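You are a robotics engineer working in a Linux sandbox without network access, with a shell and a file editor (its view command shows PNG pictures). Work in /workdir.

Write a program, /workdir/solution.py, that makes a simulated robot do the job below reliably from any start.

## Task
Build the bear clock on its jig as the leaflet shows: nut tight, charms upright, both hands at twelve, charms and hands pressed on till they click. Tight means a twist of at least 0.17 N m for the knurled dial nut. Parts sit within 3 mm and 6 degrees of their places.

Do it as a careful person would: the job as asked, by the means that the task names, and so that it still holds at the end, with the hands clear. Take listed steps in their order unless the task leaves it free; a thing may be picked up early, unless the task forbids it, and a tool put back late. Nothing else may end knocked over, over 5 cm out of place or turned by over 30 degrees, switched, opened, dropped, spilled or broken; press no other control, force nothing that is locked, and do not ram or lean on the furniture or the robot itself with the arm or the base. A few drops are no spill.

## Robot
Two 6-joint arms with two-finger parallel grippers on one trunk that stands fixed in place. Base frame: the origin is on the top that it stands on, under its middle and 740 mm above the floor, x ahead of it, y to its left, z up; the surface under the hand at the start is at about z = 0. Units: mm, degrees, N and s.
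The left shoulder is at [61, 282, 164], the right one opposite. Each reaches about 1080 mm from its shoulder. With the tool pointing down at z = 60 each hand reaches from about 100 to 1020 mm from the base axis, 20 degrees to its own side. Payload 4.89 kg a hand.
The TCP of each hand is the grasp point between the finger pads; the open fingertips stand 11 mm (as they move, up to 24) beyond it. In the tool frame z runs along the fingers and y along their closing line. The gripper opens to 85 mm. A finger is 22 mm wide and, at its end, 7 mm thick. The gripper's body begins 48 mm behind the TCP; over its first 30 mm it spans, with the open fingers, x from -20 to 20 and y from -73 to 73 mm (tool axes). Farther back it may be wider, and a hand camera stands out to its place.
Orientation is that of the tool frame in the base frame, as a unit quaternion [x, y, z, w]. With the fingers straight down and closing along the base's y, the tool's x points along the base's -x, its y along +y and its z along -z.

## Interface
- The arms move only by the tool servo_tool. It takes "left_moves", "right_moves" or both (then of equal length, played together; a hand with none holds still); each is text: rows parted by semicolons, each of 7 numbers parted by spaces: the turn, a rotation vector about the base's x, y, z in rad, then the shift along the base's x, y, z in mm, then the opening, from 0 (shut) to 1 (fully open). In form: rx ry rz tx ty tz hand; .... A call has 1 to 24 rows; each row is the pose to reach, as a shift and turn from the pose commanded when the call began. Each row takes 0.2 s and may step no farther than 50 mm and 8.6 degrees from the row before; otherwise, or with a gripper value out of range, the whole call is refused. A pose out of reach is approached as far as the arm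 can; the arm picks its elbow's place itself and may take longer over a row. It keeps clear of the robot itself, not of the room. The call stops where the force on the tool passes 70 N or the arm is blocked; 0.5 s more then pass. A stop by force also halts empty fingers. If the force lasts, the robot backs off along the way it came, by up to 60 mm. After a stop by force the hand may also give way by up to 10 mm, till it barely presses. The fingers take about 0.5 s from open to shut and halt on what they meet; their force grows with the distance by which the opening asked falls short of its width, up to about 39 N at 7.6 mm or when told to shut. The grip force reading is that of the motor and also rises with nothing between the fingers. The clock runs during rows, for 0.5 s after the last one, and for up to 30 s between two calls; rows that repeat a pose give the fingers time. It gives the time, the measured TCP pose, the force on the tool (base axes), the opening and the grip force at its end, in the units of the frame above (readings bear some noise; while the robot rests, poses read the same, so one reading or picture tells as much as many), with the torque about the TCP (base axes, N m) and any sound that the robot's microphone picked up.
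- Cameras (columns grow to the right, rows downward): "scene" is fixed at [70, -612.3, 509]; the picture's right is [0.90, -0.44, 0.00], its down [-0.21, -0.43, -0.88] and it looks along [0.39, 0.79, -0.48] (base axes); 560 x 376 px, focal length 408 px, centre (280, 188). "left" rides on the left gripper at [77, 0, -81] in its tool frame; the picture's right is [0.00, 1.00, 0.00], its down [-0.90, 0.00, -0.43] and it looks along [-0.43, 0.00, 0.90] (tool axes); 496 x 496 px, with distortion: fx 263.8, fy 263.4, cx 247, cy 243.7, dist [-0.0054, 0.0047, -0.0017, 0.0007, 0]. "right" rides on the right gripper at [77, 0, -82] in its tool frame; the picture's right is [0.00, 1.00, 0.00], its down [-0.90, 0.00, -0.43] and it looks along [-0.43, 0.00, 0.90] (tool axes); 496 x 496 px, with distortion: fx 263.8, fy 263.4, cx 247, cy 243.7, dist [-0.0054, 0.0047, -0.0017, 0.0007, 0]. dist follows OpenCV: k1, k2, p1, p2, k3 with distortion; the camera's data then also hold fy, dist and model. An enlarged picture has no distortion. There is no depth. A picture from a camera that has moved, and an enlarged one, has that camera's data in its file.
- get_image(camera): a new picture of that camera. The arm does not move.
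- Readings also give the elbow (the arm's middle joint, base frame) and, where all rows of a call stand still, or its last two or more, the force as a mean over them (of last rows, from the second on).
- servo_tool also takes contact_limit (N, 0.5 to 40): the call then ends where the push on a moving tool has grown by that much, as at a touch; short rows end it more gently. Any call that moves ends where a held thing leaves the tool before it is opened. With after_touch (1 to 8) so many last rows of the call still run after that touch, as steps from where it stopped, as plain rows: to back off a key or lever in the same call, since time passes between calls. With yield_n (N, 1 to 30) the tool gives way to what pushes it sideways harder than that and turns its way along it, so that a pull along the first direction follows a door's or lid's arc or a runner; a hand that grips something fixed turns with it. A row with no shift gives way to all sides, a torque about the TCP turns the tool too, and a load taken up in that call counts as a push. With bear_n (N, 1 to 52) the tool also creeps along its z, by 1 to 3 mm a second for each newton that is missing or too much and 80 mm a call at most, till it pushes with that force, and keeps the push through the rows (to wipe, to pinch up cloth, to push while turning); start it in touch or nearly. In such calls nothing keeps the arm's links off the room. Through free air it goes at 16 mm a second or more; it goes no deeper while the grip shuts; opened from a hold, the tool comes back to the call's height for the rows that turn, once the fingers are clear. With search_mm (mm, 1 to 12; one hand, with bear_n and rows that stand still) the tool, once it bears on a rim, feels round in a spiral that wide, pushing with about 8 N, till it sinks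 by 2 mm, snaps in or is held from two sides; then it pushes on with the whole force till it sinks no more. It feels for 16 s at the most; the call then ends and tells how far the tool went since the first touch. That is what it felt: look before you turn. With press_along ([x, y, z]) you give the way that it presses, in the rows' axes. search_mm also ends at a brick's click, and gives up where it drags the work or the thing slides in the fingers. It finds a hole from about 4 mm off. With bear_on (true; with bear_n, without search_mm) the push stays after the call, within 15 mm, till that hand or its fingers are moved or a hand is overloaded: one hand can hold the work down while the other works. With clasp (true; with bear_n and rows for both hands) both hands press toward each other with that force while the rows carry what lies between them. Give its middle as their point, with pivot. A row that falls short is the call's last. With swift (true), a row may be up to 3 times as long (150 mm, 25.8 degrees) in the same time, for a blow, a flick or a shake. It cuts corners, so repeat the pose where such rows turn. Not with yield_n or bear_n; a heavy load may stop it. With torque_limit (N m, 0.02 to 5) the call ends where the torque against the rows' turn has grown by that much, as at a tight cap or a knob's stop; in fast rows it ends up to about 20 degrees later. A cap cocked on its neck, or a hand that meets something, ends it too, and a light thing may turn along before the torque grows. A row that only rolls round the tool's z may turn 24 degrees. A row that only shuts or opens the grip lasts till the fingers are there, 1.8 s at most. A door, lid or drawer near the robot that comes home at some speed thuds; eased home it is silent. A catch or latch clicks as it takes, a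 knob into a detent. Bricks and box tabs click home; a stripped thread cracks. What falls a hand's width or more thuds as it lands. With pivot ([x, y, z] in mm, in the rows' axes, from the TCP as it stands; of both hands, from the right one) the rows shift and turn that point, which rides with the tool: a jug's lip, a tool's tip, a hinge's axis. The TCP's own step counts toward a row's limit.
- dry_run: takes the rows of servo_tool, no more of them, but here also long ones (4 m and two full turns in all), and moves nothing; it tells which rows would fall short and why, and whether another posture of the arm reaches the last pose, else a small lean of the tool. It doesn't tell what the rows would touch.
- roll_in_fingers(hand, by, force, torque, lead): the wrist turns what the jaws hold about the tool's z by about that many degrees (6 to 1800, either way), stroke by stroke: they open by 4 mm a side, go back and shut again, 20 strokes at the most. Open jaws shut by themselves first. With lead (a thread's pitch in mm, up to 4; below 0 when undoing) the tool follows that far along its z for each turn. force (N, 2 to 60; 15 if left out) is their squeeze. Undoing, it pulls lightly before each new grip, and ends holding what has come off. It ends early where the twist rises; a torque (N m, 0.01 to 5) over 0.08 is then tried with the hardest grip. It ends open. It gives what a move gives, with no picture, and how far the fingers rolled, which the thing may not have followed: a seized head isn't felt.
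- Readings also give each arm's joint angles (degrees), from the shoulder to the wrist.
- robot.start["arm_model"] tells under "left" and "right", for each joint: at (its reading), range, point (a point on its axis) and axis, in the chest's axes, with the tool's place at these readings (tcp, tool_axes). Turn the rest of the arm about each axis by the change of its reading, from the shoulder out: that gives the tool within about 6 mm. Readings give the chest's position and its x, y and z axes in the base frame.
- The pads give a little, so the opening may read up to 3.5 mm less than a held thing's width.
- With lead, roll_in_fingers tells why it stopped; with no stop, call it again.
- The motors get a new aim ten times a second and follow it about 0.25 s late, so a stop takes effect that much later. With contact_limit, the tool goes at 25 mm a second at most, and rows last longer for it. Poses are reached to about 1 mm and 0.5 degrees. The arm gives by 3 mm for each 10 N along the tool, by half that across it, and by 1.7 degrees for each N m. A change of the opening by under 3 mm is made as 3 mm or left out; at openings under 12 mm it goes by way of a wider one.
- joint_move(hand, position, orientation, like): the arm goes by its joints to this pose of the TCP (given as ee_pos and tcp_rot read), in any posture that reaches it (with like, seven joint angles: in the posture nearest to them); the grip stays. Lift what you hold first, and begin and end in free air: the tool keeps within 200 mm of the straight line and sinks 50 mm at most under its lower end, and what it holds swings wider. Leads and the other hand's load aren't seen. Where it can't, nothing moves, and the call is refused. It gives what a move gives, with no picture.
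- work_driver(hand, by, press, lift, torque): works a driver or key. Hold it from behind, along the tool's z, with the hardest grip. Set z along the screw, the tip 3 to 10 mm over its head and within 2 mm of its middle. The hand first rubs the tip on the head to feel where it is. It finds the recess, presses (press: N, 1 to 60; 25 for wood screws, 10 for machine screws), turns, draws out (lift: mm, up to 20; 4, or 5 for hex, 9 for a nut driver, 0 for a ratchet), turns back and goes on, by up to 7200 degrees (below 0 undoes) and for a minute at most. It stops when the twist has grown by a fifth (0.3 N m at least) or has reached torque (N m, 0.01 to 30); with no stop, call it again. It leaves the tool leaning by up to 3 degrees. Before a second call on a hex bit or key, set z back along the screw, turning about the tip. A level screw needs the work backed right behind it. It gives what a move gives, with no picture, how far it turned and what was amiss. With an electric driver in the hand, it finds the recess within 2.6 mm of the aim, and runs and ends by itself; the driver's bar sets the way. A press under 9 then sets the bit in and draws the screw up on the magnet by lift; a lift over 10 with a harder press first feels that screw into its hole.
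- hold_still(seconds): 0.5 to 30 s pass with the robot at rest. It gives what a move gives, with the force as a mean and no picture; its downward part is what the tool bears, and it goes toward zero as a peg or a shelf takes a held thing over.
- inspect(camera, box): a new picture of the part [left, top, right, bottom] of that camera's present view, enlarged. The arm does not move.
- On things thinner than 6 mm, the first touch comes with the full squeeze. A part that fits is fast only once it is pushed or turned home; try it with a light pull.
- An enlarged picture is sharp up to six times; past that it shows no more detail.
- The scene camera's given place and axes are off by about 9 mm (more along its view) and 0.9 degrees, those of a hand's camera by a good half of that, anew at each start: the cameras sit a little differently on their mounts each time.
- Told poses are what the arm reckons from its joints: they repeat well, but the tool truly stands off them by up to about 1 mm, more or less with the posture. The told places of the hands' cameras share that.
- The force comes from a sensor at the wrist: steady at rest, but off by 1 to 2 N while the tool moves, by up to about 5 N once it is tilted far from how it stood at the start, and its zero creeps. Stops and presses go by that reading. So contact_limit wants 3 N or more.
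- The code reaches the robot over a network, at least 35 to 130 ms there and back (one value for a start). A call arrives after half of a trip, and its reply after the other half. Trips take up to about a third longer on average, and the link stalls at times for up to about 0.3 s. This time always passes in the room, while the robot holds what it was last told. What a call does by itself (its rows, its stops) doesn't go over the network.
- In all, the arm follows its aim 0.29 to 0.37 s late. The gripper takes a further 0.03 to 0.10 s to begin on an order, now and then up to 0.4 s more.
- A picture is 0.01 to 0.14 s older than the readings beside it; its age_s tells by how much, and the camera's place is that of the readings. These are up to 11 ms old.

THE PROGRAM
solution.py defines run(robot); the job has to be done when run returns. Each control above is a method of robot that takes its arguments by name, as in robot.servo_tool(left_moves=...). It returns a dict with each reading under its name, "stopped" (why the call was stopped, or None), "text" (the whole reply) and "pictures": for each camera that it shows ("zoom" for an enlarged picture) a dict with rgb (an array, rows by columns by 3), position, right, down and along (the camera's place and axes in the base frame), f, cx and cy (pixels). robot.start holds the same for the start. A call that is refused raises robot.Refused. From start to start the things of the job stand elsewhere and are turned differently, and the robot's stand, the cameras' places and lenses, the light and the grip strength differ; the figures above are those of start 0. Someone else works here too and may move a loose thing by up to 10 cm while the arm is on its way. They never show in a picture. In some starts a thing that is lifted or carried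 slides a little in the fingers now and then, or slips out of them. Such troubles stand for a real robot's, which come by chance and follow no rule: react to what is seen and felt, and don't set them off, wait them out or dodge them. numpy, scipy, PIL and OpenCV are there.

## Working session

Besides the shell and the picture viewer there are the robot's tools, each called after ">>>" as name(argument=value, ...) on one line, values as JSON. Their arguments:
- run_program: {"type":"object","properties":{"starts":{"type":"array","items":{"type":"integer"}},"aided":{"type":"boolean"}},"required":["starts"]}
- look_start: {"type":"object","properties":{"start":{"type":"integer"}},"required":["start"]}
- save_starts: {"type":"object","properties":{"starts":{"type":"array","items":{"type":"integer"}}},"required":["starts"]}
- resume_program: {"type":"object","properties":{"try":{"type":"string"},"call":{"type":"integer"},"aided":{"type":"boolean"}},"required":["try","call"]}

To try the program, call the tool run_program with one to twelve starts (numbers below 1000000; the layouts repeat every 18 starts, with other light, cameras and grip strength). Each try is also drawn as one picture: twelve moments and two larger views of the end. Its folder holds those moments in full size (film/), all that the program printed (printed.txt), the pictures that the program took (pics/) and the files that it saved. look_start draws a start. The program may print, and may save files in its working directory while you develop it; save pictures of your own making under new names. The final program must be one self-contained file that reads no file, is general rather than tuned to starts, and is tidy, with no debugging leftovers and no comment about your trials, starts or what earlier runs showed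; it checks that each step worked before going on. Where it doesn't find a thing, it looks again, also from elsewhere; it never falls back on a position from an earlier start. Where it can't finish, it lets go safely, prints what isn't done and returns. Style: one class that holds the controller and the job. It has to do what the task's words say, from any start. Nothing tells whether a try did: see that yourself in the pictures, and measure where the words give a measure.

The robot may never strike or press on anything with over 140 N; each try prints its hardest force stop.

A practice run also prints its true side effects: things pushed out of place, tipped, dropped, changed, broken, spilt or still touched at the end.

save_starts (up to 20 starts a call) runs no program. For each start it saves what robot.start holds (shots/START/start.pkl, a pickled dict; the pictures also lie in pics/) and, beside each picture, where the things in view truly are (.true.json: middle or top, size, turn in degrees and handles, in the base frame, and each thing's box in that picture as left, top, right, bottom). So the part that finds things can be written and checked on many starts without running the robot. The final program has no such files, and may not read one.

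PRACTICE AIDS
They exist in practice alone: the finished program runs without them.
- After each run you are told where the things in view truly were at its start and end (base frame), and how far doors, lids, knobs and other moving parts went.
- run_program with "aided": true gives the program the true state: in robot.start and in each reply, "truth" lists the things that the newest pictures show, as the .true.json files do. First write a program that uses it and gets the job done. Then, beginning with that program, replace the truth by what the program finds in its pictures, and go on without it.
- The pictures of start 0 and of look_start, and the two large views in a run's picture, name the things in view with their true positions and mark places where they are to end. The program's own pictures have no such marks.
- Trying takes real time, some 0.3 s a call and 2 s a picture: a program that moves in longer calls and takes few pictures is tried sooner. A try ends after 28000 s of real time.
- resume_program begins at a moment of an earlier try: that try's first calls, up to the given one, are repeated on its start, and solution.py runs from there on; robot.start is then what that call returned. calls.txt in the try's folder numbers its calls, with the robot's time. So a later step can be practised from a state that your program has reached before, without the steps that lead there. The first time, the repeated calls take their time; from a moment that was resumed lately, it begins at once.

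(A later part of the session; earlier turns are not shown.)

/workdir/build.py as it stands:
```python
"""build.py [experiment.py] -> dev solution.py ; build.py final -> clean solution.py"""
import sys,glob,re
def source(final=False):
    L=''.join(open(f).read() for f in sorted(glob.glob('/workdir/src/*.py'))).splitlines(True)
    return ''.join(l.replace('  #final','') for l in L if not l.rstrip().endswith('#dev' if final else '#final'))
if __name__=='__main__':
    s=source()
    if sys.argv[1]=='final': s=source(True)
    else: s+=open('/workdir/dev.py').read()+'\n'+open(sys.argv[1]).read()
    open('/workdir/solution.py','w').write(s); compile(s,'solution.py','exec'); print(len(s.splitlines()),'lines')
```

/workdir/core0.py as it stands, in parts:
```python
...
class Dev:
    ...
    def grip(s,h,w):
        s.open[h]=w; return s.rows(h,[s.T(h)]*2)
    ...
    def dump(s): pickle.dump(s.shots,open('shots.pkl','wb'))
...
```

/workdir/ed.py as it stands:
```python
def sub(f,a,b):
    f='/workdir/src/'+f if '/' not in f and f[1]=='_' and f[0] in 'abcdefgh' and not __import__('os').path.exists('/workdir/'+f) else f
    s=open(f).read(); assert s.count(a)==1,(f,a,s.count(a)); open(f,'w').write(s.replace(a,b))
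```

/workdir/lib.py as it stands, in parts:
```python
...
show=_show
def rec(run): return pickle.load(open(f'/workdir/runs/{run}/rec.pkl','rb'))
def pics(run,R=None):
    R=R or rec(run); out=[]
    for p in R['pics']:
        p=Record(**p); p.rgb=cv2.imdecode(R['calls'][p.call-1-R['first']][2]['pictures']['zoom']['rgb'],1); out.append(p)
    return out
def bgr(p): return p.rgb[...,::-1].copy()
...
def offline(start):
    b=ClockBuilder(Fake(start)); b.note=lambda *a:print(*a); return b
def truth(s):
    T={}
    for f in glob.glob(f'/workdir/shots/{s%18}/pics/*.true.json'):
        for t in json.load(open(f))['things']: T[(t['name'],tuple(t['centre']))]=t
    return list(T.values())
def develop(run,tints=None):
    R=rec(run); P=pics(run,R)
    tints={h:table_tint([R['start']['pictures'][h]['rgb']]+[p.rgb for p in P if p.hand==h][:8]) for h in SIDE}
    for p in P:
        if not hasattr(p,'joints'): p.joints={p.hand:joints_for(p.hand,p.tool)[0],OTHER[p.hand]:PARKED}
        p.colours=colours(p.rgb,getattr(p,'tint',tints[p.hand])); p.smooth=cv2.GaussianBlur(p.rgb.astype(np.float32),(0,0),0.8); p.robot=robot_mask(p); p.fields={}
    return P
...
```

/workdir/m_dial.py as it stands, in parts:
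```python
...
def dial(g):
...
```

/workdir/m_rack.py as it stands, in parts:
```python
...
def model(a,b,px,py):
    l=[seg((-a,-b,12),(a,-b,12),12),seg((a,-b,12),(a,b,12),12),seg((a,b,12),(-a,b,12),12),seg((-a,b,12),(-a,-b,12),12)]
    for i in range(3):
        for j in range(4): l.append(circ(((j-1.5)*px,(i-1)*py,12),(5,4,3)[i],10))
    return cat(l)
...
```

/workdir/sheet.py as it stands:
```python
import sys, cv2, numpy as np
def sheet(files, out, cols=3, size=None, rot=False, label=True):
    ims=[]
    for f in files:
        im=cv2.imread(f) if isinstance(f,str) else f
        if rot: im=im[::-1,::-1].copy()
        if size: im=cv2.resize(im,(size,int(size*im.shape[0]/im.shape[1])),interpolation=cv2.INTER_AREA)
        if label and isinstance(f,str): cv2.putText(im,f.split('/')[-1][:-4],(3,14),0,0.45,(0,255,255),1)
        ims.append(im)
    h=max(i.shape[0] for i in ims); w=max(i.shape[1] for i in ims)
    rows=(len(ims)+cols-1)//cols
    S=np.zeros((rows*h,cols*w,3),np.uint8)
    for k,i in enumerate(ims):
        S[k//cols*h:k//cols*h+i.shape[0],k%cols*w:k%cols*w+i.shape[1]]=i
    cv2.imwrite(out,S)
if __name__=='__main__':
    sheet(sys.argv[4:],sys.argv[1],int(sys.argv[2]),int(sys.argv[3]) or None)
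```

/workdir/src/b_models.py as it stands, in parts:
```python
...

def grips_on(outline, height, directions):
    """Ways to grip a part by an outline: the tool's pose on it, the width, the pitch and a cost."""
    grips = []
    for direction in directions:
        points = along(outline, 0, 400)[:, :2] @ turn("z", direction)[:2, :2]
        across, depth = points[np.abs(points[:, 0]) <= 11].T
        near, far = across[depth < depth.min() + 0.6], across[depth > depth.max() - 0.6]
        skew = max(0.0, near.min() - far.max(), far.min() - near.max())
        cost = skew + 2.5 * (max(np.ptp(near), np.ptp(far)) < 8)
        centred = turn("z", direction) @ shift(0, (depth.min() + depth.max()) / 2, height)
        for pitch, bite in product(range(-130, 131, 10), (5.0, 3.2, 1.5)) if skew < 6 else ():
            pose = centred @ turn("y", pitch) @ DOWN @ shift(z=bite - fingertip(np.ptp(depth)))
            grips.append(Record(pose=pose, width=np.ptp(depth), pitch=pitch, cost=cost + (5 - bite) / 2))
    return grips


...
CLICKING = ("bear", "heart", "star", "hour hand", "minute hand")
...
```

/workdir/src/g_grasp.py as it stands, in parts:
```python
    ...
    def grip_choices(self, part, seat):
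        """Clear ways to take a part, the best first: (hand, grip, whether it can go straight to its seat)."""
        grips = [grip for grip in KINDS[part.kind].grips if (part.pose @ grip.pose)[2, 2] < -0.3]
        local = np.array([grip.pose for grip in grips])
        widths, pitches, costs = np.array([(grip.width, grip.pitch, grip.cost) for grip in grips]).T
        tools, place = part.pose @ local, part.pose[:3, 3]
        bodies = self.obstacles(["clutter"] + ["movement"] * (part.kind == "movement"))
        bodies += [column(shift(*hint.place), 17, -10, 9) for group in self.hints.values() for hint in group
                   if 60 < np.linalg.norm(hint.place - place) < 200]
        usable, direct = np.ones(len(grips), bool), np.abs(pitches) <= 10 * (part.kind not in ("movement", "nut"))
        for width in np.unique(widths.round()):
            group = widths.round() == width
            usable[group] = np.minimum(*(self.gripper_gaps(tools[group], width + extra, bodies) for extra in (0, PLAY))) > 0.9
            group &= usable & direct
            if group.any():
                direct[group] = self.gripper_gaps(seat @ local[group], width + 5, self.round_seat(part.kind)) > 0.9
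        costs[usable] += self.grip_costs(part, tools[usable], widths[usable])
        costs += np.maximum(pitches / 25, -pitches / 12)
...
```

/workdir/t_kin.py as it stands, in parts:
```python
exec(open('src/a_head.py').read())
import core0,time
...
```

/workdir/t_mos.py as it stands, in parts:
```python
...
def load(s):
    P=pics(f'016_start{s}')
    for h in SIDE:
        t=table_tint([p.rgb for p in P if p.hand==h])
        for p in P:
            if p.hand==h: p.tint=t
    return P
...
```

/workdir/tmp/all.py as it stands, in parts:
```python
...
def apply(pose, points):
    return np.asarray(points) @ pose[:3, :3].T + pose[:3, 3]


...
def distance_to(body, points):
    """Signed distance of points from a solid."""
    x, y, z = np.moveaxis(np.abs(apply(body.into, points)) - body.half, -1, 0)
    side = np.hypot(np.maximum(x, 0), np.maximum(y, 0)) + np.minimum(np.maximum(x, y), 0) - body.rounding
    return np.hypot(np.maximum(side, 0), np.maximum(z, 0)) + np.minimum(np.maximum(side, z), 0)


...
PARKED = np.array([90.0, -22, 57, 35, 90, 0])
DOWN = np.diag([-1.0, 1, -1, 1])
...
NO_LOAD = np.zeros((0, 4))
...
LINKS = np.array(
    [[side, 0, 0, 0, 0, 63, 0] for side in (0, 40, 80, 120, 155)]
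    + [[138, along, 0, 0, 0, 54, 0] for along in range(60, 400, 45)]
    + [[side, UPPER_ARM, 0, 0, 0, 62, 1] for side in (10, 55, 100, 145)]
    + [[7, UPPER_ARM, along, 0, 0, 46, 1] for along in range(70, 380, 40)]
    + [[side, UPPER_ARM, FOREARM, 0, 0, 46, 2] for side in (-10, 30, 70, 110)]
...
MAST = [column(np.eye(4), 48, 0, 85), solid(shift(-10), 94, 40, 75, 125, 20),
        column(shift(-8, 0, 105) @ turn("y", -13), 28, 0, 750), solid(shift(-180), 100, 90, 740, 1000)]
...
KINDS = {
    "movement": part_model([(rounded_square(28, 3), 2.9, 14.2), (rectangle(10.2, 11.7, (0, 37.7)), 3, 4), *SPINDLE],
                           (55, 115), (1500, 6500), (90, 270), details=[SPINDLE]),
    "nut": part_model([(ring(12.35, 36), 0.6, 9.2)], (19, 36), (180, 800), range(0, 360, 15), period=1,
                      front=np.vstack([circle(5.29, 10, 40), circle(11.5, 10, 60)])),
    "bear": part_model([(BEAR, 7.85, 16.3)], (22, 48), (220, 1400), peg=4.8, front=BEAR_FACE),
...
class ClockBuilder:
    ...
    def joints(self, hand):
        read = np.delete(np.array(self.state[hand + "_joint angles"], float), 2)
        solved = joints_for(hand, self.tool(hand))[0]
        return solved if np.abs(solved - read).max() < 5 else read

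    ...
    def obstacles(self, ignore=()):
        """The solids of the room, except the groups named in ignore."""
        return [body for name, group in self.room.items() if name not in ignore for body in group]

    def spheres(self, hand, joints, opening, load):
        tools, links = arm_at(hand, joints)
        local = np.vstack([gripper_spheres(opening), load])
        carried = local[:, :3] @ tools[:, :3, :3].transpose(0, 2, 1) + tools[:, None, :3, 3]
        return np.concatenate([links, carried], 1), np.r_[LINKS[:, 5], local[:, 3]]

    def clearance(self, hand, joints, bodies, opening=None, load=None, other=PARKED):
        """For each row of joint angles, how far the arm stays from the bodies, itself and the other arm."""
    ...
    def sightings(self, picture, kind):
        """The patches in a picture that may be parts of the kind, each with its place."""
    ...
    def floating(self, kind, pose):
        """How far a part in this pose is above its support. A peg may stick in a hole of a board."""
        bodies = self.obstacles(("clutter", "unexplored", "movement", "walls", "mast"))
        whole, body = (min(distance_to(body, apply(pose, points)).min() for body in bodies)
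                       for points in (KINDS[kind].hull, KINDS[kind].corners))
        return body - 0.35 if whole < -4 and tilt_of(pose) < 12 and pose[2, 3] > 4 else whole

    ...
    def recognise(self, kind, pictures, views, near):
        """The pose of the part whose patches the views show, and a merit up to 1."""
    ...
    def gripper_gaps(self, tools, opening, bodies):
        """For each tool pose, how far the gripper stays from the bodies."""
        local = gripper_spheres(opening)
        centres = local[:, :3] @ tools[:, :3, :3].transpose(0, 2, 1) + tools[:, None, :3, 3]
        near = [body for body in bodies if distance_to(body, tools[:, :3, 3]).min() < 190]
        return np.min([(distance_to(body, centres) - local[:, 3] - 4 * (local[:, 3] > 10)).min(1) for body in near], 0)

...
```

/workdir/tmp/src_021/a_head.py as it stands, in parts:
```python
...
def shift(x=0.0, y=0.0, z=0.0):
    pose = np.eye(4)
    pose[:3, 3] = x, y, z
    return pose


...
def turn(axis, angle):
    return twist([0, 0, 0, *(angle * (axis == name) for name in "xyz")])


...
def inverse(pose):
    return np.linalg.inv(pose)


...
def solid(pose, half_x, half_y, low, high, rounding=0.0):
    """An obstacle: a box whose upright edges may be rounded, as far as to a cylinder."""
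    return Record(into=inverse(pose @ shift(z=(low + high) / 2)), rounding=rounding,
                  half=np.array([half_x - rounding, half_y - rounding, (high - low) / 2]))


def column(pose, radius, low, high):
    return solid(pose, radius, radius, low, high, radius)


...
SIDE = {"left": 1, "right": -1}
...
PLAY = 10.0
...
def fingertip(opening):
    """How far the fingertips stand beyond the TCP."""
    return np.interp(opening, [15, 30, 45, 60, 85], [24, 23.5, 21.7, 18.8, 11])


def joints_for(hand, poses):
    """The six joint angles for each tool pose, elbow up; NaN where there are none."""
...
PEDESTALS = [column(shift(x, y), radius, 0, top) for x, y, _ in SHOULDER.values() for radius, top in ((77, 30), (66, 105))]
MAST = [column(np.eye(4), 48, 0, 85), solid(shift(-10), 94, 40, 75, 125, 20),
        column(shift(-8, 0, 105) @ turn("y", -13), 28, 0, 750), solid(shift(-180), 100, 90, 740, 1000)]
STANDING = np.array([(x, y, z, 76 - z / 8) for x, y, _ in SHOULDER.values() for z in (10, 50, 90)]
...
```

```bash
cd /workdir && ls runs/024_start6 runs/024_start6/film | tr '\n' ' ' | cut -c1-600; python3 - <<'E'
from lib import *
P={p.call:p for p in pics('024_start6')}
print([c for c in P if 158<c<252])
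ims=[bgr(P[c])[120:376,120:376] for c in (164,168,203,210,227,231)]
sheet(ims,'tmp/a.png',6,256)
R=rec('024_start6')
for n in (172,244,245): c=R['calls'][n-1]; r=c[2]; print(n,r['left_ee_pos'],r['left_ft_force'],r['stopped'],r.get('heard'))
E
```

```text
runs/024_start6: bench.pkl calls.txt film film.png log.txt pics printed.txt rec.pkl solution.py state_158.pkl state_55.pkl state_99.pkl  runs/024_start6/film: 00_0s.png 01_28s.png 02_53s.png 03_106s.png 04_136s.png 05_169s.png 06_210s.png 07_263s.png 08_328s.png 09_556s.png 10_779s.png 11_956s.png 
[161, 164, 168, 176, 179, 182, 185, 188, 191, 194, 197, 200, 203, 206, 210, 216, 224, 227, 231, 238, 239, 249, 250]
172 [424.4, 622.8, 77.5] [0.2, 0.2, -0.6] stopped in row 4 (left hand): the held thing left the tool; the commanded pose is now the measured one None
244 [254.9, 810.5, 127.8] [0.2, 0.2, -1.0] None None
245 [255.9, 810.1, 97.2] [1.0, 0.3, -0.3] None None
```

View /workdir/tmp/a.png

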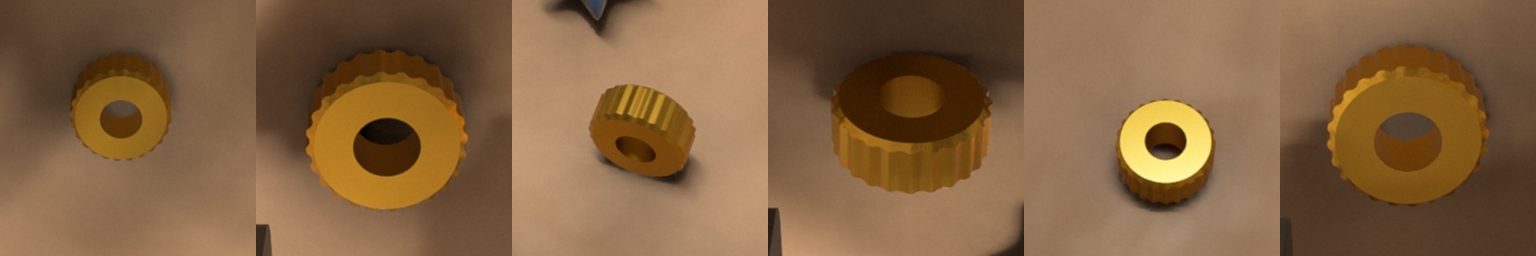

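```bash
cd /workdir && cat > tmp/x.py <<'E'
def experiment(r):
    rep=r.get_image(camera='left')
    print([t for t in rep['truth'] if 'nut' in t['name'] and 'dial' in t['name']])
E
python3 build.py tmp/x.py; python3 - <<'E'
from lib import *
for run,ns in (('024_start5',(533,534,536)),('024_start7',(238,243,244,246))):
    R=rec(run)
    for n in ns:
        c=R['calls'][n-1]; r=c[2]; t=r['text']
        print(run,n,r['right_ee_pos'],r['right_joint angles'],'|',[l[:330] for l in t.split('\n') if not l.startswith(('left_','right_','chest','clock','left joints','right joints'))])
E
sed -n '/bear at 9/,$p' runs/024_start7/log.txt | grep -E "^ *[0-9]+ " | cut -c1-100 | head -24
```

```text
1833 lines
024_start5 533 [223.3, 480.9, 144.8] [70.2, 51.7, 0.0, 53.8, 130.2, 85.7, -8.9] | []
024_start5 534 [248.9, 466.1, 120.0] [70.8, 60.4, 0.0, 34.5, 104.4, 94.8, -136.1] | ["right hand out of reach, approached as far as the arm can: row 22 (row 22: the arm would meet the robot's body; short by 15.0 mm and 3.0 degrees)"]
024_start5 536 [246.7, 467.0, 116.7] [70.8, 60.3, 0.0, 35.1, 105.2, 94.5, -138.0] | ["right hand out of reach, approached as far as the arm can: row 1 (row 1: the arm would meet the robot's body; short by 10.0 mm and 5.0 degrees)"]
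024_start7 238 [231.2, 444.1, 145.7] [69.8, 63.6, 0.0, 21.2, 84.6, 88.9, 89.7] | ["right hand out of reach, approached as far as the arm can: row 6 (row 6: the arm would meet the robot's body; short by 5.0 mm and 2.0 degrees)", 'head pan, tilt: [48.8, 46.9]']
024_start7 243 [218.7, 449.9, 136.2] [66.5, 50.4, 0.0, 54.0, 118.6, 73.9, 17.1] | ['head pan, tilt: [48.8, 46.9]']
024_start7 244 [202.0, 469.6, 94.9] [69.4, 66.0, 0.0, 24.7, 91.3, 78.9, -79.8] | ["right hand out of reach, approached as far as the arm can: row 14 (row 14: the arm would meet the robot's body; short by 3.0 mm and 6.0 degrees)", 'head pan, tilt: [48.8, 46.9]']
024_start7 246 [191.3, 460.3, 83.2] [70.2, 61.4, 0.0, 36.0, 100.0, 80.2, -73.5] | ["right hand out of reach, approached as far as the arm can: row 2 (row 2: the arm would meet the robot's body; short by 5.0 mm and 1.0 degrees)", 'head pan, tilt: [48.8, 46.9]']
 398  792.6 ===== bear at 9
 404  804.0 examined bear [259.98 174.08  11.07] 1 0.21 ('(256.3 171.3 -0.1 yaw 177.5 tilt 8.0)', np
 407  809.8 examined bear [257.6  172.31  10.86] 2 0.18 ('(258.5 172.0 2.0 yaw 173.7 tilt 7.1)', np.
 415  824.3 examined bear [176.64 173.51  10.86] 0 0.0 False
 442  870.0 examined bear [180.42 461.42  26.  ] 2 0.79 ('(180.1 463.4 7.2 yaw -85.6 tilt 0.0)', np.
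 442  870.0 grip right False cost 13.28 dir -90 pitch -10.0 own 1.75
 444  876.0 MOVE FAILED right fell short 48.14 37.69 , 23.8, 89.1, 84.0, -77.0]
 444  876.0 grip right False cost 17.97 dir -96 pitch -10.0 own 6.45
 446  879.0 MOVE FAILED right fell short 42.96 28.73 0.0, 24.2, 89.4, 83.5, -80.0]
 446  879.0 grip right False cost 18.64 dir -132 pitch -10.0 own 4.25
 450  882.4 standoff 0.84 (179.4 464.3 7.5 yaw -85.2 tilt 0.0) [-0.73  0.85  0.  ]
 452  884.4 down [ 8.47 -4.56 42.81] False
 453  885.3 RECOVER bear [180.11 463.4    7.5 ] None
 464  903.7 MOVE FAILED right None 5.15 2.02 9.9, 83.6, 88.7, 89.6]
 467  907.9 examined bear [180.34 461.03  25.4 ] 2 0.76 ('(179.4 462.5 7.7 yaw -85.4 tilt 0.0)', np.
 467  907.9 grip right False cost 13.68 dir -90 pitch -10.0 own 1.75
 470  919.0 MOVE FAILED right fell short 19.52 36.34 0, 24.9, 91.5, 79.1, -78.7]
 470  919.0 grip right False cost 18.36 dir -96 pitch -10.0 own 6.45
 472  921.9 MOVE FAILED right fell short 17.96 27.12 0.0, 23.8, 90.4, 79.1, -82.0]
 472  921.9 grip right False cost 19.12 dir -108 pitch -10.0 own 4.25
 474  924.0 MOVE FAILED right None 12.86 10.46 0.0, 25.6, 91.3, 79.3, -86.5]
 474  924.0 grip right False cost 19.44 dir -102 pitch -10.0 own 4.55
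 476  926.4 MOVE FAILED right None 10.5 13.63 0.0, 25.9, 91.4, 79.5, -89.2]
 476  926.4 grip right False cost 22.04 dir -132 pitch -10.0 own 4.25
```

>>> resume_program(try="024_start6", call=231, aided=true)

```text
start 6: the program ran to its end; ended at 363 s after 1 calls; force stops 0; side effects: none; picture: runs/025_start6/film.png
truly, at the start (base frame, mm): clock movement middle [449.0, 711.0, 27.0], turned -132.0 degrees; bear dial middle [320.0, 1053.0, 65.0], turned -80.0 degrees; knurled dial nut middle [425.0, 622.0, 5.0], turned -57.0 degrees; pegged bear middle [156.0, 676.0, 9.0], turned 30.0 degrees; pegged bear middle [89.0, 581.0, 9.0], turned -19.0 degrees; pegged bear middle [141.0, 509.0, 10.0], turned -149.0 degrees; pegged bear middle [193.0, 404.0, 9.0], turned -73.0 degrees; pegged heart middle [534.0, 485.0, 9.0], turned -2.0 degrees; pegged heart middle [414.0, 525.0, 9.0], turned 158.0 degrees; pegged heart middle [481.0, 439.0, 9.0], turned 150.0 degrees; pegged heart middle [281.0, 337.0, 9.0], turned -79.0 degrees; pegged star middle [432.0, 834.0, 9.0], turned -108.0 degrees; pegged star middle [429.0, 341.0, 9.0], turned -53.0 degrees; pegged star middle [354.0, 561.0, 9.0], turned -65.0 degrees; pegged star middle [368.0, 656.0, 9.0], turned 94.0 degrees; hour hand middle [507.0, 527.0, 5.0], turned -77.0 degrees
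truly, at the end (base frame, mm): clock movement middle [266.0, 810.0, 73.0], turned -90.0 degrees; bear dial middle [258.0, 810.0, 67.0], turned -90.0 degrees; knurled dial nut middle [455.0, 971.0, 5.0], turned -153.0 degrees; pegged bear middle [156.0, 676.0, 9.0], turned 30.0 degrees; pegged bear middle [89.0, 581.0, 9.0], turned -19.0 degrees; pegged bear middle [141.0, 509.0, 10.0], turned -149.0 degrees; pegged bear middle [193.0, 404.0, 9.0], turned -73.0 degrees; pegged heart middle [534.0, 485.0, 9.0], turned -2.0 degrees; pegged heart middle [414.0, 525.0, 9.0], turned 158.0 degrees; pegged heart middle [481.0, 439.0, 9.0], turned 150.0 degrees; pegged heart middle [281.0, 337.0, 9.0], turned -79.0 degrees; pegged star middle [432.0, 834.0, 9.0], turned -108.0 degrees; pegged star middle [429.0, 341.0, 9.0], turned -53.0 degrees; pegged star middle [354.0, 561.0, 9.0], turned -65.0 degrees; pegged star middle [368.0, 656.0, 9.0], turned 94.0 degrees; hour hand middle [507.0, 527.0, 5.0], turned -77.0 degrees
[{'name': 'knurled dial nut', 'centre': [455.0, 971.0, 5.0], 'size': [25.0, 25.0, 10.0], 'yaw': -153.0, 'tilt': 180, 'foot_top_z': [0.0, 10.0]}]
cpu 0 s
```

```bash
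cd /workdir && python3 - <<'E'
from lib import *
b=offline(rec('024_start5')['start'])
names=['foot','chest','pole','head']
for q in ([70.8,60.4,34.5,104.4,94.8,-136],[69.8,63.6,21.2,84.6,88.9,89.7],[69.4,66,24.7,91.3,78.9,-79.8],[70.2,61.4,36,100,80.2,-73.5],[71.1,61.0,34.7,105.3,94.6,-142],[70.8,60.2,26.5,92,85.4,16.8],[70.2,51.7,53.8,130.2,85.7,-8.9]):
    c,r=b.spheres('right',np.array(q,float),40,NO_LOAD)
    g=[(distance_to(m,c[0])-r) for m in MAST]
    print(q,[(n,round(x.min()),int(x.argmin())) for n,x in zip(names,g)],b.clearance('right',q,[],40,NO_LOAD).round(), c[0][g[2].argmin()].round())
print(len(LINKS))
R=rec('024_start12')
for n in (52,54,55): r=R['calls'][n-1][2]; print(n,R['calls'][n-1][0],r.get('right_ee_pos'),r.get('right_joint angles'),r.get('left_joint angles'))
st=pickle.load(open('runs/024_start12/state_54.pkl','rb')); b=offline(R['start']); vars(b).update(st); b.state=R['calls'][54][2]
q=b.joints('right'); print(q)
for k,g in b.room.items():
    if g: print(k,b.clearance('right',[q,PARKED],g,other=b.joints('left')).round())
print(b.clearance('right',np.linspace(q,PARKED,15),b.obstacles(),other=b.joints('left')).round())
E
sed -n '/heart at 10/,$p' runs/024_start17/log.txt | grep -E "^ *[0-9]+ " | cut -c1-140 | head -8; grep "NO GRIP" runs/024_start17/log.txt | head -3;  grep "NO GRIP" runs/024_start7/log.txt | head -3
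```

```text
[70.8, 60.4, 34.5, 104.4, 94.8, -136] [('foot', 182, 9), ('chest', 152, 10), ('pole', 24, 16), ('head', 325, 16)] [55.] [ 45. -23. 374.]
[69.8, 63.6, 21.2, 84.6, 88.9, 89.7] [('foot', 169, 9), ('chest', 136, 10), ('pole', 28, 16), ('head', 348, 16)] [16.] [ 55. -13. 353.]
[69.4, 66, 24.7, 91.3, 78.9, -79.8] [('foot', 157, 10), ('chest', 124, 10), ('pole', 29, 16), ('head', 365, 16)] [21.] [ 61.  -6. 337.]
[70.2, 61.4, 36, 100, 80.2, -73.5] [('foot', 178, 9), ('chest', 147, 10), ('pole', 27, 16), ('head', 333, 16)] [4.] [ 50. -20. 367.]
[71.1, 61.0, 34.7, 105.3, 94.6, -142] [('foot', 180, 9), ('chest', 149, 10), ('pole', 22, 16), ('head', 328, 16)] [49.] [ 43. -21. 370.]
[70.8, 60.2, 26.5, 92, 85.4, 16.8] [('foot', 183, 9), ('chest', 153, 10), ('pole', 24, 16), ('head', 323, 16)] [23.] [ 44. -24. 375.]
[70.2, 51.7, 53.8, 130.2, 85.7, -8.9] [('foot', 216, 8), ('chest', 190, 9), ('pole', 39, 16), ('head', 272, 16)] [17.] [ 37. -57. 427.]
38
52 servo_tool [53.0, 359.4, 355.6] [91.6, 45.2, 0.0, 32.3, 76.1, 127.8, 92.1] [90.0, -22.1, 0.0, 57.1, 35.1, 90.1, 0.0]
54 inspect None None None
55 servo_tool [35.0, 359.5, 379.1] [92.9, 48.2, 0.0, 22.8, 68.7, 127.7, 93.7] [90.0, -22.1, 0.0, 57.1, 35.0, 90.1, 0.0]
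[ 92.88  48.24  22.8   68.67 127.75  93.69]
table [ 2. 58.]
mast [ 2. 58.]
clutter [ 2. 58.]
unexplored [ 2. 16.]
walls [ 2. 58.]
jig [ 2. 58.]
dial [ 2. 58.]
block [ 2. 58.]
rack [ 2. 58.]
leaflet [ 2. 58.]
movement [ 2. 58.]
[  2. -37. -55. -69. -64. -56. -54. -52. -53. -50. -47. -28.  16.  16.  16.]
 510  916.1 ===== heart at 10
 539  969.9 examined heart [183.35 337.25  10.06] 2 0.72 ('(189.0 335.3 1.5 yaw 33.9 tilt 28.3)', np.float64(-0.5))
 539  969.9 NO GRIP heart (189.0 335.3 2.0 yaw 33.9 tilt 28.3)
 568 1025.9 examined heart [183.87 336.16  11.26] 2 0.76 ('(189.3 334.8 2.0 yaw 32.8 tilt 29.4)', np.float64(-0.6))
 568 1025.9 NO GRIP heart (189.3 334.8 2.7 yaw 32.8 tilt 29.4)
 597 1082.3 examined heart [184.22 335.56  11.96] 2 0.77 ('(189.0 335.4 1.3 yaw 34.1 tilt 28.1)', np.float64(-0.4))
 597 1082.3 NO GRIP heart (189.0 335.4 1.7 yaw 34.1 tilt 28.1)
 626 1138.7 examined heart [183.25 336.88  10.26] 2 0.74 ('(189.1 334.6 2.0 yaw 33.0 tilt 29.0)', np.float64(-0.5))
 375  709.5 NO GRIP heart (189.4 335.3 2.7 yaw 32.9 tilt 28.9)
 427  783.9 NO GRIP heart (189.4 334.9 2.9 yaw 32.1 tilt 30.4)
 539  969.9 NO GRIP heart (189.0 335.3 2.0 yaw 33.9 tilt 28.3)
 286  600.5 NO GRIP bear (179.3 462.4 7.5 yaw -85.4 tilt 0.0)
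```

```bash
cd /workdir && export OMP_NUM_THREADS=1
python3 - <<'E'
from ed import sub
sub('src/a_head.py','''MAST = [column(np.eye(4), 48, 0, 85), solid(shift(-10), 94, 40, 75, 125, 20),
        column(shift(-8, 0, 105) @ turn("y", -13), 28, 0, 750), solid(shift(-180), 100, 90, 740, 1000)]''','''MAST = [column(np.eye(4), 48, 0, 85), solid(shift(-10), 94, 40, 75, 125, 20), column(shift(-8, 0, 105) @ turn("y", -13), 28, 0, 750),
        column(shift(-8, 0, 105) @ turn("y", -13), 59, 150, 750), solid(shift(-180), 100, 90, 740, 1000)]''')
E
cat > t_hard.py <<'E'
from lib import *
from collections import Counter
def restore(run,call):
    R=rec(run); b=offline(R['start']); st=pickle.load(open(f'runs/{run}/state_{call}.pkl','rb')); st.pop('where',0); vars(b).update(st)
    b.state=[c[2] for c in R['calls'][:call-R['first']] if 'left_ee_pos' in c[2]][-1]; b.room['mast']=MAST; b.bench=pickle.load(open(f'runs/{run}/bench.pkl','rb')); return b
def exam(run,b,kind,call):
    P=[p for p in develop(run) if p.call<=call][-2:]; views=[]
    for p in P:
        s=sorted(b.sightings(p,kind),key=lambda s:np.linalg.norm(s.place-p.target)); views+=[(p,s[0].outline)] if s else []
    pose,m=b.recognise(kind,P,views,P[-1].target); g=b.floating(kind,pose)
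    return Record(kind=kind,pose=shift(z=-g*(g<2.5))@pose,pictures=P,relayed=False)
if __name__=='__main__':
  if not os.path.exists('tmp/hard.pkl'):
    C=[]
    for run,st,kind,call in (('024_start7',398,'bear',442),('024_start17',510,'heart',539),('024_start5',526,'star',532)):
        b=restore(run,st); p=exam(run,b,kind,call); p.pictures=[]; C.append((run,st,p))
    pickle.dump(C,open('tmp/hard.pkl','wb'))
  for run,st,part in pickle.load(open('tmp/hard.pkl','rb')):
    b=restore(run,st); print(run,part.kind,show(part.pose),part.pose[:3,2].round(2)); m=KINDS[part.kind]
    for ign in (['clutter'],['clutter','dial','mounted']):
      bodies=b.obstacles(ign)
      for roll,off in ((0,0),(0,6),(15,0),(15,6),(30,0),(30,6)):
        res=Counter()
        for sr,so in {(roll,off),(-roll,off),(roll,-off),(-roll,-off)}:
          G=[g for g in m.grips if (part.pose@g.pose)[2,2]<-.3]
          for w in {round(g.width) for g in G}:
            H=[g for g in G if round(g.width)==w]; tip=shift(z=fingertip(w)-4)
            T=np.array([part.pose@g.pose@tip@turn('x',sr)@shift(so)@inverse(tip) for g in H])
            ok=np.minimum(*(b.gripper_gaps(T,w+e,bodies) for e in (0,PLAY)))>.9
            res['free']+=ok.sum()
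            for h in SIDE:
              if ok.any():
                c=np.min([b.clearance(h,joints_for(h,T[ok]@shift(z=-d)),bodies,w+PLAY,NO_LOAD) for d in (0,40)],0)>.7
                res[h]+=c.sum()
                if c.any(): res[h+' lean']=min(res[h+' lean'] or 99,int(np.degrees(np.arccos(-T[ok][c][:,2,2].min())))+1)
        print('  ',len(ign),roll,off,{k:int(v) for k,v in res.items()})
E
python3 t_hard.py
```

```text
024_start7 bear (180.1 463.4 7.5 yaw -85.6 tilt 0.0) [-0. -0.  1.]
   1 0 0 {'free': 192, 'left': 0, 'right': 0}
   1 0 6 {'free': 384, 'left': 0, 'right': 10, 'right lean': 20}
   1 15 0 {'free': 0}
   1 15 6 {'free': 0}
   1 30 0 {'free': 0}
   1 30 6 {'free': 0}
   3 0 0 {'free': 192, 'left': 0, 'right': 0}
   3 0 6 {'free': 384, 'left': 0, 'right': 10, 'right lean': 20}
   3 15 0 {'free': 0}
   3 15 6 {'free': 0}
   3 30 0 {'free': 0}
   3 30 6 {'free': 0}
024_start17 heart (189.2 334.9 2.6 yaw 32.3 tilt 29.9) [-0.5  -0.03  0.87]
   1 0 0 {'free': 107, 'left': 0, 'right': 0}
   1 0 6 {'free': 219, 'left': 0, 'right': 0}
   1 15 0 {'free': 2, 'left': 0, 'right': 0}
   1 15 6 {'free': 59, 'left': 0, 'right': 6, 'right lean': 19}
   1 30 0 {'free': 0}
   1 30 6 {'free': 0}
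   3 0 0 {'free': 159, 'left': 0, 'right': 12, 'right lean': 13}
   3 0 6 {'free': 353, 'left': 0, 'right': 38, 'right lean': 1}
   3 15 0 {'free': 12, 'left': 0, 'right': 2, 'right lean': 6}
   3 15 6 {'free': 129, 'left': 0, 'right': 49, 'right lean': 6}
   3 30 0 {'free': 0}
   3 30 6 {'free': 0}
024_start5 star (229.0 488.8 0.0 yaw 0.6 tilt 0.0) [0. 0. 1.]
   1 0 0 {'free': 1205, 'left': 102, 'left lean': 21, 'right': 57, 'right lean': 11}
   1 0 6 {'free': 2198, 'left': 213, 'left lean': 21, 'right': 111, 'right lean': 11}
   1 15 0 {'free': 670, 'left': 122, 'left lean': 16, 'right': 36, 'right lean': 16}
   1 15 6 {'free': 1995, 'left': 404, 'left lean': 16, 'right': 67, 'right lean': 16}
   1 30 0 {'free': 0}
   1 30 6 {'free': 59, 'left': 16, 'left lean': 65, 'right': 0}
   3 0 0 {'free': 1396, 'left': 121, 'left lean': 21, 'right': 124, 'right lean': 11}
   3 0 6 {'free': 2495, 'left': 250, 'left lean': 21, 'right': 245, 'right lean': 11}
   3 15 0 {'free': 854, 'left': 125, 'left lean': 16, 'right': 127, 'right lean': 15}
   3 15 6 {'free': 2430, 'left': 426, 'left lean': 16, 'right': 247, 'right lean': 15}
   3 30 0 {'free': 0}
   3 30 6 {'free': 59, 'left': 16, 'left lean': 65, 'right': 0}
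```

```bash
cd /workdir && export OMP_NUM_THREADS=1 && python3 - <<'E'
from ed import sub
sub('src/b_models.py','''        for pitch, bite in product(range(-130, 131, 10), (5.0, 3.2, 1.5)) if skew < 6 else ():
            pose = centred @ turn("y", pitch) @ DOWN @ shift(z=bite - fingertip(np.ptp(depth)))
            grips.append(Record(pose=pose, width=np.ptp(depth), pitch=pitch, cost=cost + (5 - bite) / 2))
''','''        for pitch, (bite, aside) in product(range(-130, 131, 10), BITES) if skew < 6 else ():
            pose = centred @ turn("y", pitch) @ DOWN @ shift(aside, 0, bite - fingertip(np.ptp(depth)))
            grips.append(Record(pose=pose, width=np.ptp(depth), pitch=pitch, aside=aside, cost=cost + (5 - bite + abs(aside)) / 2))
''')
sub('src/b_models.py','''def grips_on(outline''','''# Where a part is taken on the pads: how far behind their tips, and how far aside of their middle.
BITES = ((5, 0), (3.2, 0), (1.5, 0), (3.5, 5), (3.5, -5), (2.2, 8.3), (2.2, -8.3))


def grips_on(outline''')
sub('src/g_grasp.py','''        widths, pitches, costs = np.array([(grip.width, grip.pitch, grip.cost) for grip in grips]).T''','''        widths, pitches, asides, costs = np.array([(grip.width, grip.pitch, grip.aside, grip.cost) for grip in grips]).T''')
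sub('src/g_grasp.py','''np.abs(pitches) <= 10 * (part.kind not in ("movement", "nut"))''','''(asides == 0) & (np.abs(pitches) <= 10 * (part.kind in CLICKING))''')
E
cat > t_hard2.py <<'E'
from t_hard import *
C=pickle.load(open('tmp/hard.pkl','rb'))
rng=np.random.default_rng(1)
def lying(b,kind,x,y,yaw,tilt,az):
    T=shift(x,y)@turn('z',az)@turn('x',tilt)@turn('z',yaw-az)@shift(*-KINDS[kind].middle); T=shift(z=40)@T
    return Record(kind=kind,pose=shift(z=-apply(T,KINDS[kind].hull)[:,2].min())@T,pictures=[],relayed=False)
def report(b,part):
    t=time.time(); N=[]; b.note=lambda *a:N.append(a)
    got=[c for _,c in zip(range(3),b.grip_choices(part,b.dial@shift(86,0,-7.5)))]
    print(part.kind,show(part.pose),'%.1fs'%(time.time()-t),[(h,s,g.pitch,g.aside,round(float(n[4]),1)) for (h,g,s),n in zip(got,N)])
for run,st,part in C: report(restore(run,st),part)
b=restore('024_start6',158); b.room['spindle']=[]
for x,y,yaw in ((89,581,-19),(141,509,-149),(193,404,-73),(156,676,30)):
    for tilt,az in ((0,0),(35,0),(35,120),(35,240)): report(b,lying(b,'bear',x,y,yaw,tilt,az))
E
python3 t_hard2.py
```

```text
bear (180.1 463.4 7.5 yaw -85.6 tilt 0.0) 2.5s [('left', False, 40, 8.3, 31.6), ('left', False, -30, -8.3, 31.9), ('left', False, 50, 8.3, 32.4)]
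heart (189.2 334.9 2.6 yaw 32.3 tilt 29.9) 2.2s []
star (229.0 488.8 0.0 yaw 0.6 tilt 0.0) 1.3s [('right', False, -10, 0, 22.9), ('right', False, 10, 0, 23.1), ('right', False, -10, 0, 23.8)]
bear (89.0 581.0 0.0 yaw -19.0 tilt 0.0) 0.9s [('left', False, 30, 0, 25.0), ('left', False, -20, 0, 25.4), ('left', False, 40, 0, 25.8)]
bear (89.0 587.9 2.6 yaw -19.0 tilt 35.0) 0.8s [('left', False, 60, 0, 27.8), ('left', False, 60, 0, 28.8), ('left', False, 70, 0, 29.2)]
bear (83.0 577.5 4.5 yaw -19.0 tilt 35.0) 0.4s [('left', True, 0, 0, 21.0), ('left', True, 0, 0, 21.0), ('left', True, 0, 0, 21.0)]
bear (95.0 577.5 3.6 yaw -19.0 tilt 35.0) 0.4s [('left', True, 0, 0, 18.7), ('left', True, 0, 0, 23.7), ('left', False, 10, 0, 24.4)]
bear (141.0 509.0 0.0 yaw -149.0 tilt 0.0) 0.3s [('left', False, 40, 8.3, 36.4), ('left', False, 40, 8.3, 38.0), ('left', False, -40, -8.3, 38.4)]
bear (141.0 515.9 4.1 yaw -149.0 tilt 35.0) 0.4s []
bear (135.0 505.5 2.8 yaw -149.0 tilt 35.0) 0.3s [('left', False, 0, 8.3, 36.2), ('left', False, 0, -8.3, 36.4), ('left', False, 0, 8.3, 37.2)]
bear (147.0 505.5 2.6 yaw -149.0 tilt 35.0) 0.3s []
bear (193.0 404.0 0.0 yaw -73.0 tilt 0.0) 0.3s [('right', False, 20, 0, 21.1), ('right', False, -20, 0, 21.6), ('right', False, 20, 0, 22.0)]
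bear (193.0 410.9 2.8 yaw -73.0 tilt 35.0) 0.3s [('right', False, 10, 0, 21.4), ('right', False, 10, 0, 22.3), ('right', False, 10, -5, 23.8)]
bear (187.0 400.5 2.8 yaw -73.0 tilt 35.0) 0.2s [('right', False, 30, 0, 25.5), ('right', False, 30, 0, 25.7), ('right', False, 40, 0, 26.0)]
bear (199.0 400.5 2.8 yaw -73.0 tilt 35.0) 0.3s [('right', False, -50, -8.3, 30.1), ('right', False, -50, 0, 33.5), ('right', False, -60, 0, 33.8)]
bear (156.0 676.0 0.0 yaw 30.0 tilt 0.0) 0.7s [('left', True, 0, 0, 14.6), ('left', True, 0, 0, 14.6), ('left', True, 0, 0, 14.6)]
bear (156.0 682.9 2.7 yaw 30.0 tilt 35.0) 0.6s [('left', False, 40, 0, 21.6), ('left', False, 40, 0, 21.8), ('left', False, 40, 0, 21.9)]
bear (150.0 672.5 2.8 yaw 30.0 tilt 35.0) 0.6s [('left', False, 30, 0, 26.0), ('left', False, -30, 0, 26.1), ('left', False, 30, 0, 26.5)]
bear (162.0 672.5 4.1 yaw 30.0 tilt 35.0) 0.6s [('left', False, -10, 0, 21.2), ('left', False, 0, 5, 22.2), ('left', False, -10, 5, 22.7)]
```

```bash
cd /workdir && python3 - <<'E'
from lib import *
R=rec('024_start5')
for n in range(547,556):
    c=R['calls'][n-1]; r=c[2]
    if isinstance(r,tuple): print(n,r,list(c[1].values())[0][:150]); continue
    print(n,c[0],r.get('right_ee_pos'),r.get('right_joint angles'),[l[:200] for l in r['text'].split('\n') if 'out of reach' in l])
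print([ (j.get('range')) for j in R['start']['arm_model']['left']['joints']] if 'joints' in R['start']['arm_model']['left'] else R['start']['arm_model']['left'])
for s in range(18):
    print(s,[(t['name'][7:] if 'peg' in t['name'] else t['name'],int(t['centre'][0]),int(t['centre'][1]),t['tilt'],int(np.hypot(t['centre'][0]-60,t['centre'][1]-420))) for t in truth(s) if np.hypot(t['centre'][0]-60,t['centre'][1]-420)<190 and 'block' not in t['name']])
E
for r in 1 3; do sed -n '/===== nut/,/===== bear at 12/p' runs/024_start$r/log.txt | grep -E "standoff|shut|RECOVER|examined" | cut -c1-140; done;  sed -n '/heart at 1$/,/===== heart at 7/p' runs/024_start1/log.txt | grep -E "grip|held|pushed|seated|TURN|PRESS|shut|set down" | cut -c1-120
```

```text
547 servo_tool [249.4, 461.5, 112.8] [70.7, 60.9, 0.0, 34.0, 102.9, 95.0, -134.1] []
548 servo_tool [245.4, 464.1, 105.2] [70.7, 61.0, 0.0, 35.0, 104.4, 94.0, -111.4] ["right hand out of reach, approached as far as the arm can: row 4 (row 4: the arm would meet the robot's body; short by 3.0 mm and 7.0 degrees)"]
549 servo_tool [245.3, 464.1, 105.2] [70.7, 61.0, 0.0, 35.0, 104.4, 94.0, -111.4] []
550 servo_tool [245.9, 466.5, 183.5] [70.7, 61.7, 0.0, 22.2, 92.3, 94.0, -111.4] ["right hand out of reach, approached as far as the arm can: row 3 (row 3: the arm would meet the robot's body; short by 22.0 mm and 0.0 degrees)"]
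551 ('refused', 'row 1 steps farther than a row can; nothing moved') 0.17927 0.36010 -2.44498 -7.13428 6.40489 0.93216 0.46052;0.18025 0.37392 -2.57489 -7.47689 6.85867 -0.09520 0.46052;0.18021 0.38663 -2.70497 -7.81913
552 servo_tool [241.5, 466.5, 180.8] [71.0, 61.4, 0.0, 23.0, 92.8, 94.2, -110.4] ["right hand out of reach, approached as far as the arm can: row 1 (row 1: the arm would meet the robot's body; short by 25.0 mm and 5.0 degrees)"]
553 servo_tool [238.5, 463.8, 203.2] [71.2, 61.2, 0.0, 20.3, 89.8, 94.2, -110.3] ["right hand out of reach, approached as far as the arm can: row 2 (row 2: the arm would meet the robot's body; short by 8.0 mm and 0.0 degrees)"]
554 servo_tool [77.3, 42.4, 633.9] [71.6, 7.7, 0.0, 36.0, 47.6, 91.1, -53.7] []
555 servo_tool [-74.2, -253.7, 636.6] [89.6, -22.1, 0.0, 57.2, 35.1, 89.7, -0.7] []
{'at': [-37.67, -11.68, 0.0, 99.06, 87.54, 89.9, -37.61], 'range': [[-170.0, 170.0], [-95.0, 112.0], [0.0, 0.0], [2.0, 164.0], [-66.0, 273.0], [-170.0, 170.0], [-175.0, 175.0]], 'point': [[60.0, 420.0, 0.0], [144.3, 310.8, 0.0], [144.3, 310.8, 0.0], [-3.8, 361.9, 416.2], [306.1, 601.2, 434.1], [383.7, 500.7, 434.1], [463.2, 561.8, 334.4]], 'axis': [[0.0, 0.0, -1.0], [-0.6111, 0.7915, 0.0], [0.0, 0.0, 0.0], [-0.6111, 0.7915, 0.0], [0.6111, -0.7915, 0.0], [0.7915, 0.6111, 0.0028], [-0.0032, -0.0003, 1.0]], 'slides': [False, False, False, False, False, False, False], 'tcp': [463.7, 561.9, 192.4], 'tool_axes': [[-1.0, -0.0011, -0.0032], [-0.0011, 1.0, 0.0003], [0.0032, 0.0003, -1.0]]}
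0 []
1 []
2 []
3 []
4 [('star', 175, 343, 32, 138)]
5 [('star', 227, 490, 0, 181), ('star', 59, 232, 0, 188)]
6 [('bear', 89, 581, 0, 163), ('bear', 141, 509, 31, 120), ('bear', 193, 404, 0, 133)]
7 [('bear', 180, 407, 0, 120), ('bear', 180, 351, 0, 138), ('heart', 169, 275, 0, 181)]
8 []
9 []
10 []
11 []
12 [('star', 116, 264, 0, 165)]
13 [('bear', 133, 276, 0, 161), ('heart', 179, 283, 39, 181)]
14 []
15 []
16 []
17 [('heart', 185, 334, 31, 151)]
 167  257.3 examined nut [463.26 185.84  11.68] 2 0.7 ('(460.5 188.0 1.2 yaw -3.7 tilt 0.0)', np.float64(1.2))
 171  262.7 standoff 0.63 (460.4 188.1 0.0 yaw -3.9 tilt 0.0) [-0.07  0.1   0.  ]
 174  267.1 shut 0.0 24.61
 176  269.7 RECOVER nut [460.48 188.03  -0.  ] None
 188  285.9 examined nut [515.41 227.09  10.51] 2 0.71 ('(518.8 227.2 1.0 yaw 0.5 tilt 0.0)', np.float64(1.0))
 192  290.6 standoff 0.68 (519.4 227.2 0.0 yaw -0.1 tilt 0.0) [0.67 0.02 0.  ]
 195  294.8 shut 24.8 24.68
 144  231.2 examined nut [431.55 -26.66  10.94] 2 0.71 ('(433.9 -28.7 0.8 yaw 12.2 tilt 0.0)', np.float64(0.8))
 148  236.3 standoff 0.64 (434.7 -29.6 0.0 yaw 12.0 tilt 0.0) [ 0.78 -0.9   0.  ]
 151  240.6 shut 0.0 24.69
 153  243.2 RECOVER nut [433.87 -28.74   0.  ] None
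 165  260.5 examined nut [ 429.84 -102.15   11.16] 2 0.65 ('(427.6 -105.3 -0.9 yaw -0.1 tilt 0.0)', np.float64(-0.9))
 169  266.6 standoff 0.68 (428.0 -104.9 0.0 yaw -0.2 tilt 0.0) [0.39 0.45 0.  ]
 172  270.9 shut 24.9 24.61
 410  742.8 grip left True cost 2.08 dir 126 pitch 0.0 own 1.75
 417  752.1 shut 25.9 26.79
 421  757.2 held 0.81 0.81 [ 0.48 -0.1  -1.41] [0.09 1.16 0.34]
 428  767.1 pushed 22 [-0.35  0.29  0.3 ] ['snap'] False
 433  771.0 seated heart 0.76 (0.1 0.1 0.2 yaw -3.2 tilt 0.0)
 433  771.0 TURN HOME
 437  776.5 shut 25.9 25.7
 443  781.6 seated heart 0.82 (0.1 0.1 0.2 yaw -3.2 tilt 0.0)
 443  781.6 TURN HOME
 447  787.2 shut 25.9 25.7
 453  792.4 seated heart 0.84 (0.1 0.1 0.2 yaw -3.4 tilt 0.0)
 459  800.6 grip left False cost 8.97 dir 54 pitch -10.0 own 0.0
 466  811.6 shut 25.7 26.79
 469  814.2 held 0.86 0.86 [ 0.07  1.02 -0.11] [-0.    0.   -2.66]
 470  819.4 set down [440.   440.02   0.  ] short 0 lean -9.99 drop 0.0
 480  832.5 grip left True cost -18.71 dir 54 pitch 0.0 own 0.9
 487  841.9 shut 25.7 26.79
 491  847.8 held 0.86 0.86 [-1.17  0.81  1.41] [-0.    0.   -2.79]
 498  857.1 pushed 22 [0.82 0.05 3.45] [] False
 499  861.0 pushed 32 [ 1.52 -0.65  1.45] [] False
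 504  864.9 seated heart 0.82 (-0.0 0.1 1.4 yaw 3.8 tilt 0.0)
 504  864.9 TURN HOME
 508  870.3 shut 25.1 25.7
 514  875.5 seated heart 0.9 (0.1 -0.1 1.1 yaw 3.8 tilt 0.0)
 514  875.5 TURN HOME
 518  881.0 shut 25.1 25.1
 524  886.0 seated heart 0.84 (0.1 0.1 1.6 yaw 3.7 tilt 0.0)
 524  886.0 PRESS ON
 527  893.5 pushed 38 [ 0.77 -0.12  0.  ] ['snap'] False
 532  897.2 seated heart 0.89 (0.0 0.1 0.3 yaw 3.8 tilt 0.0)
```

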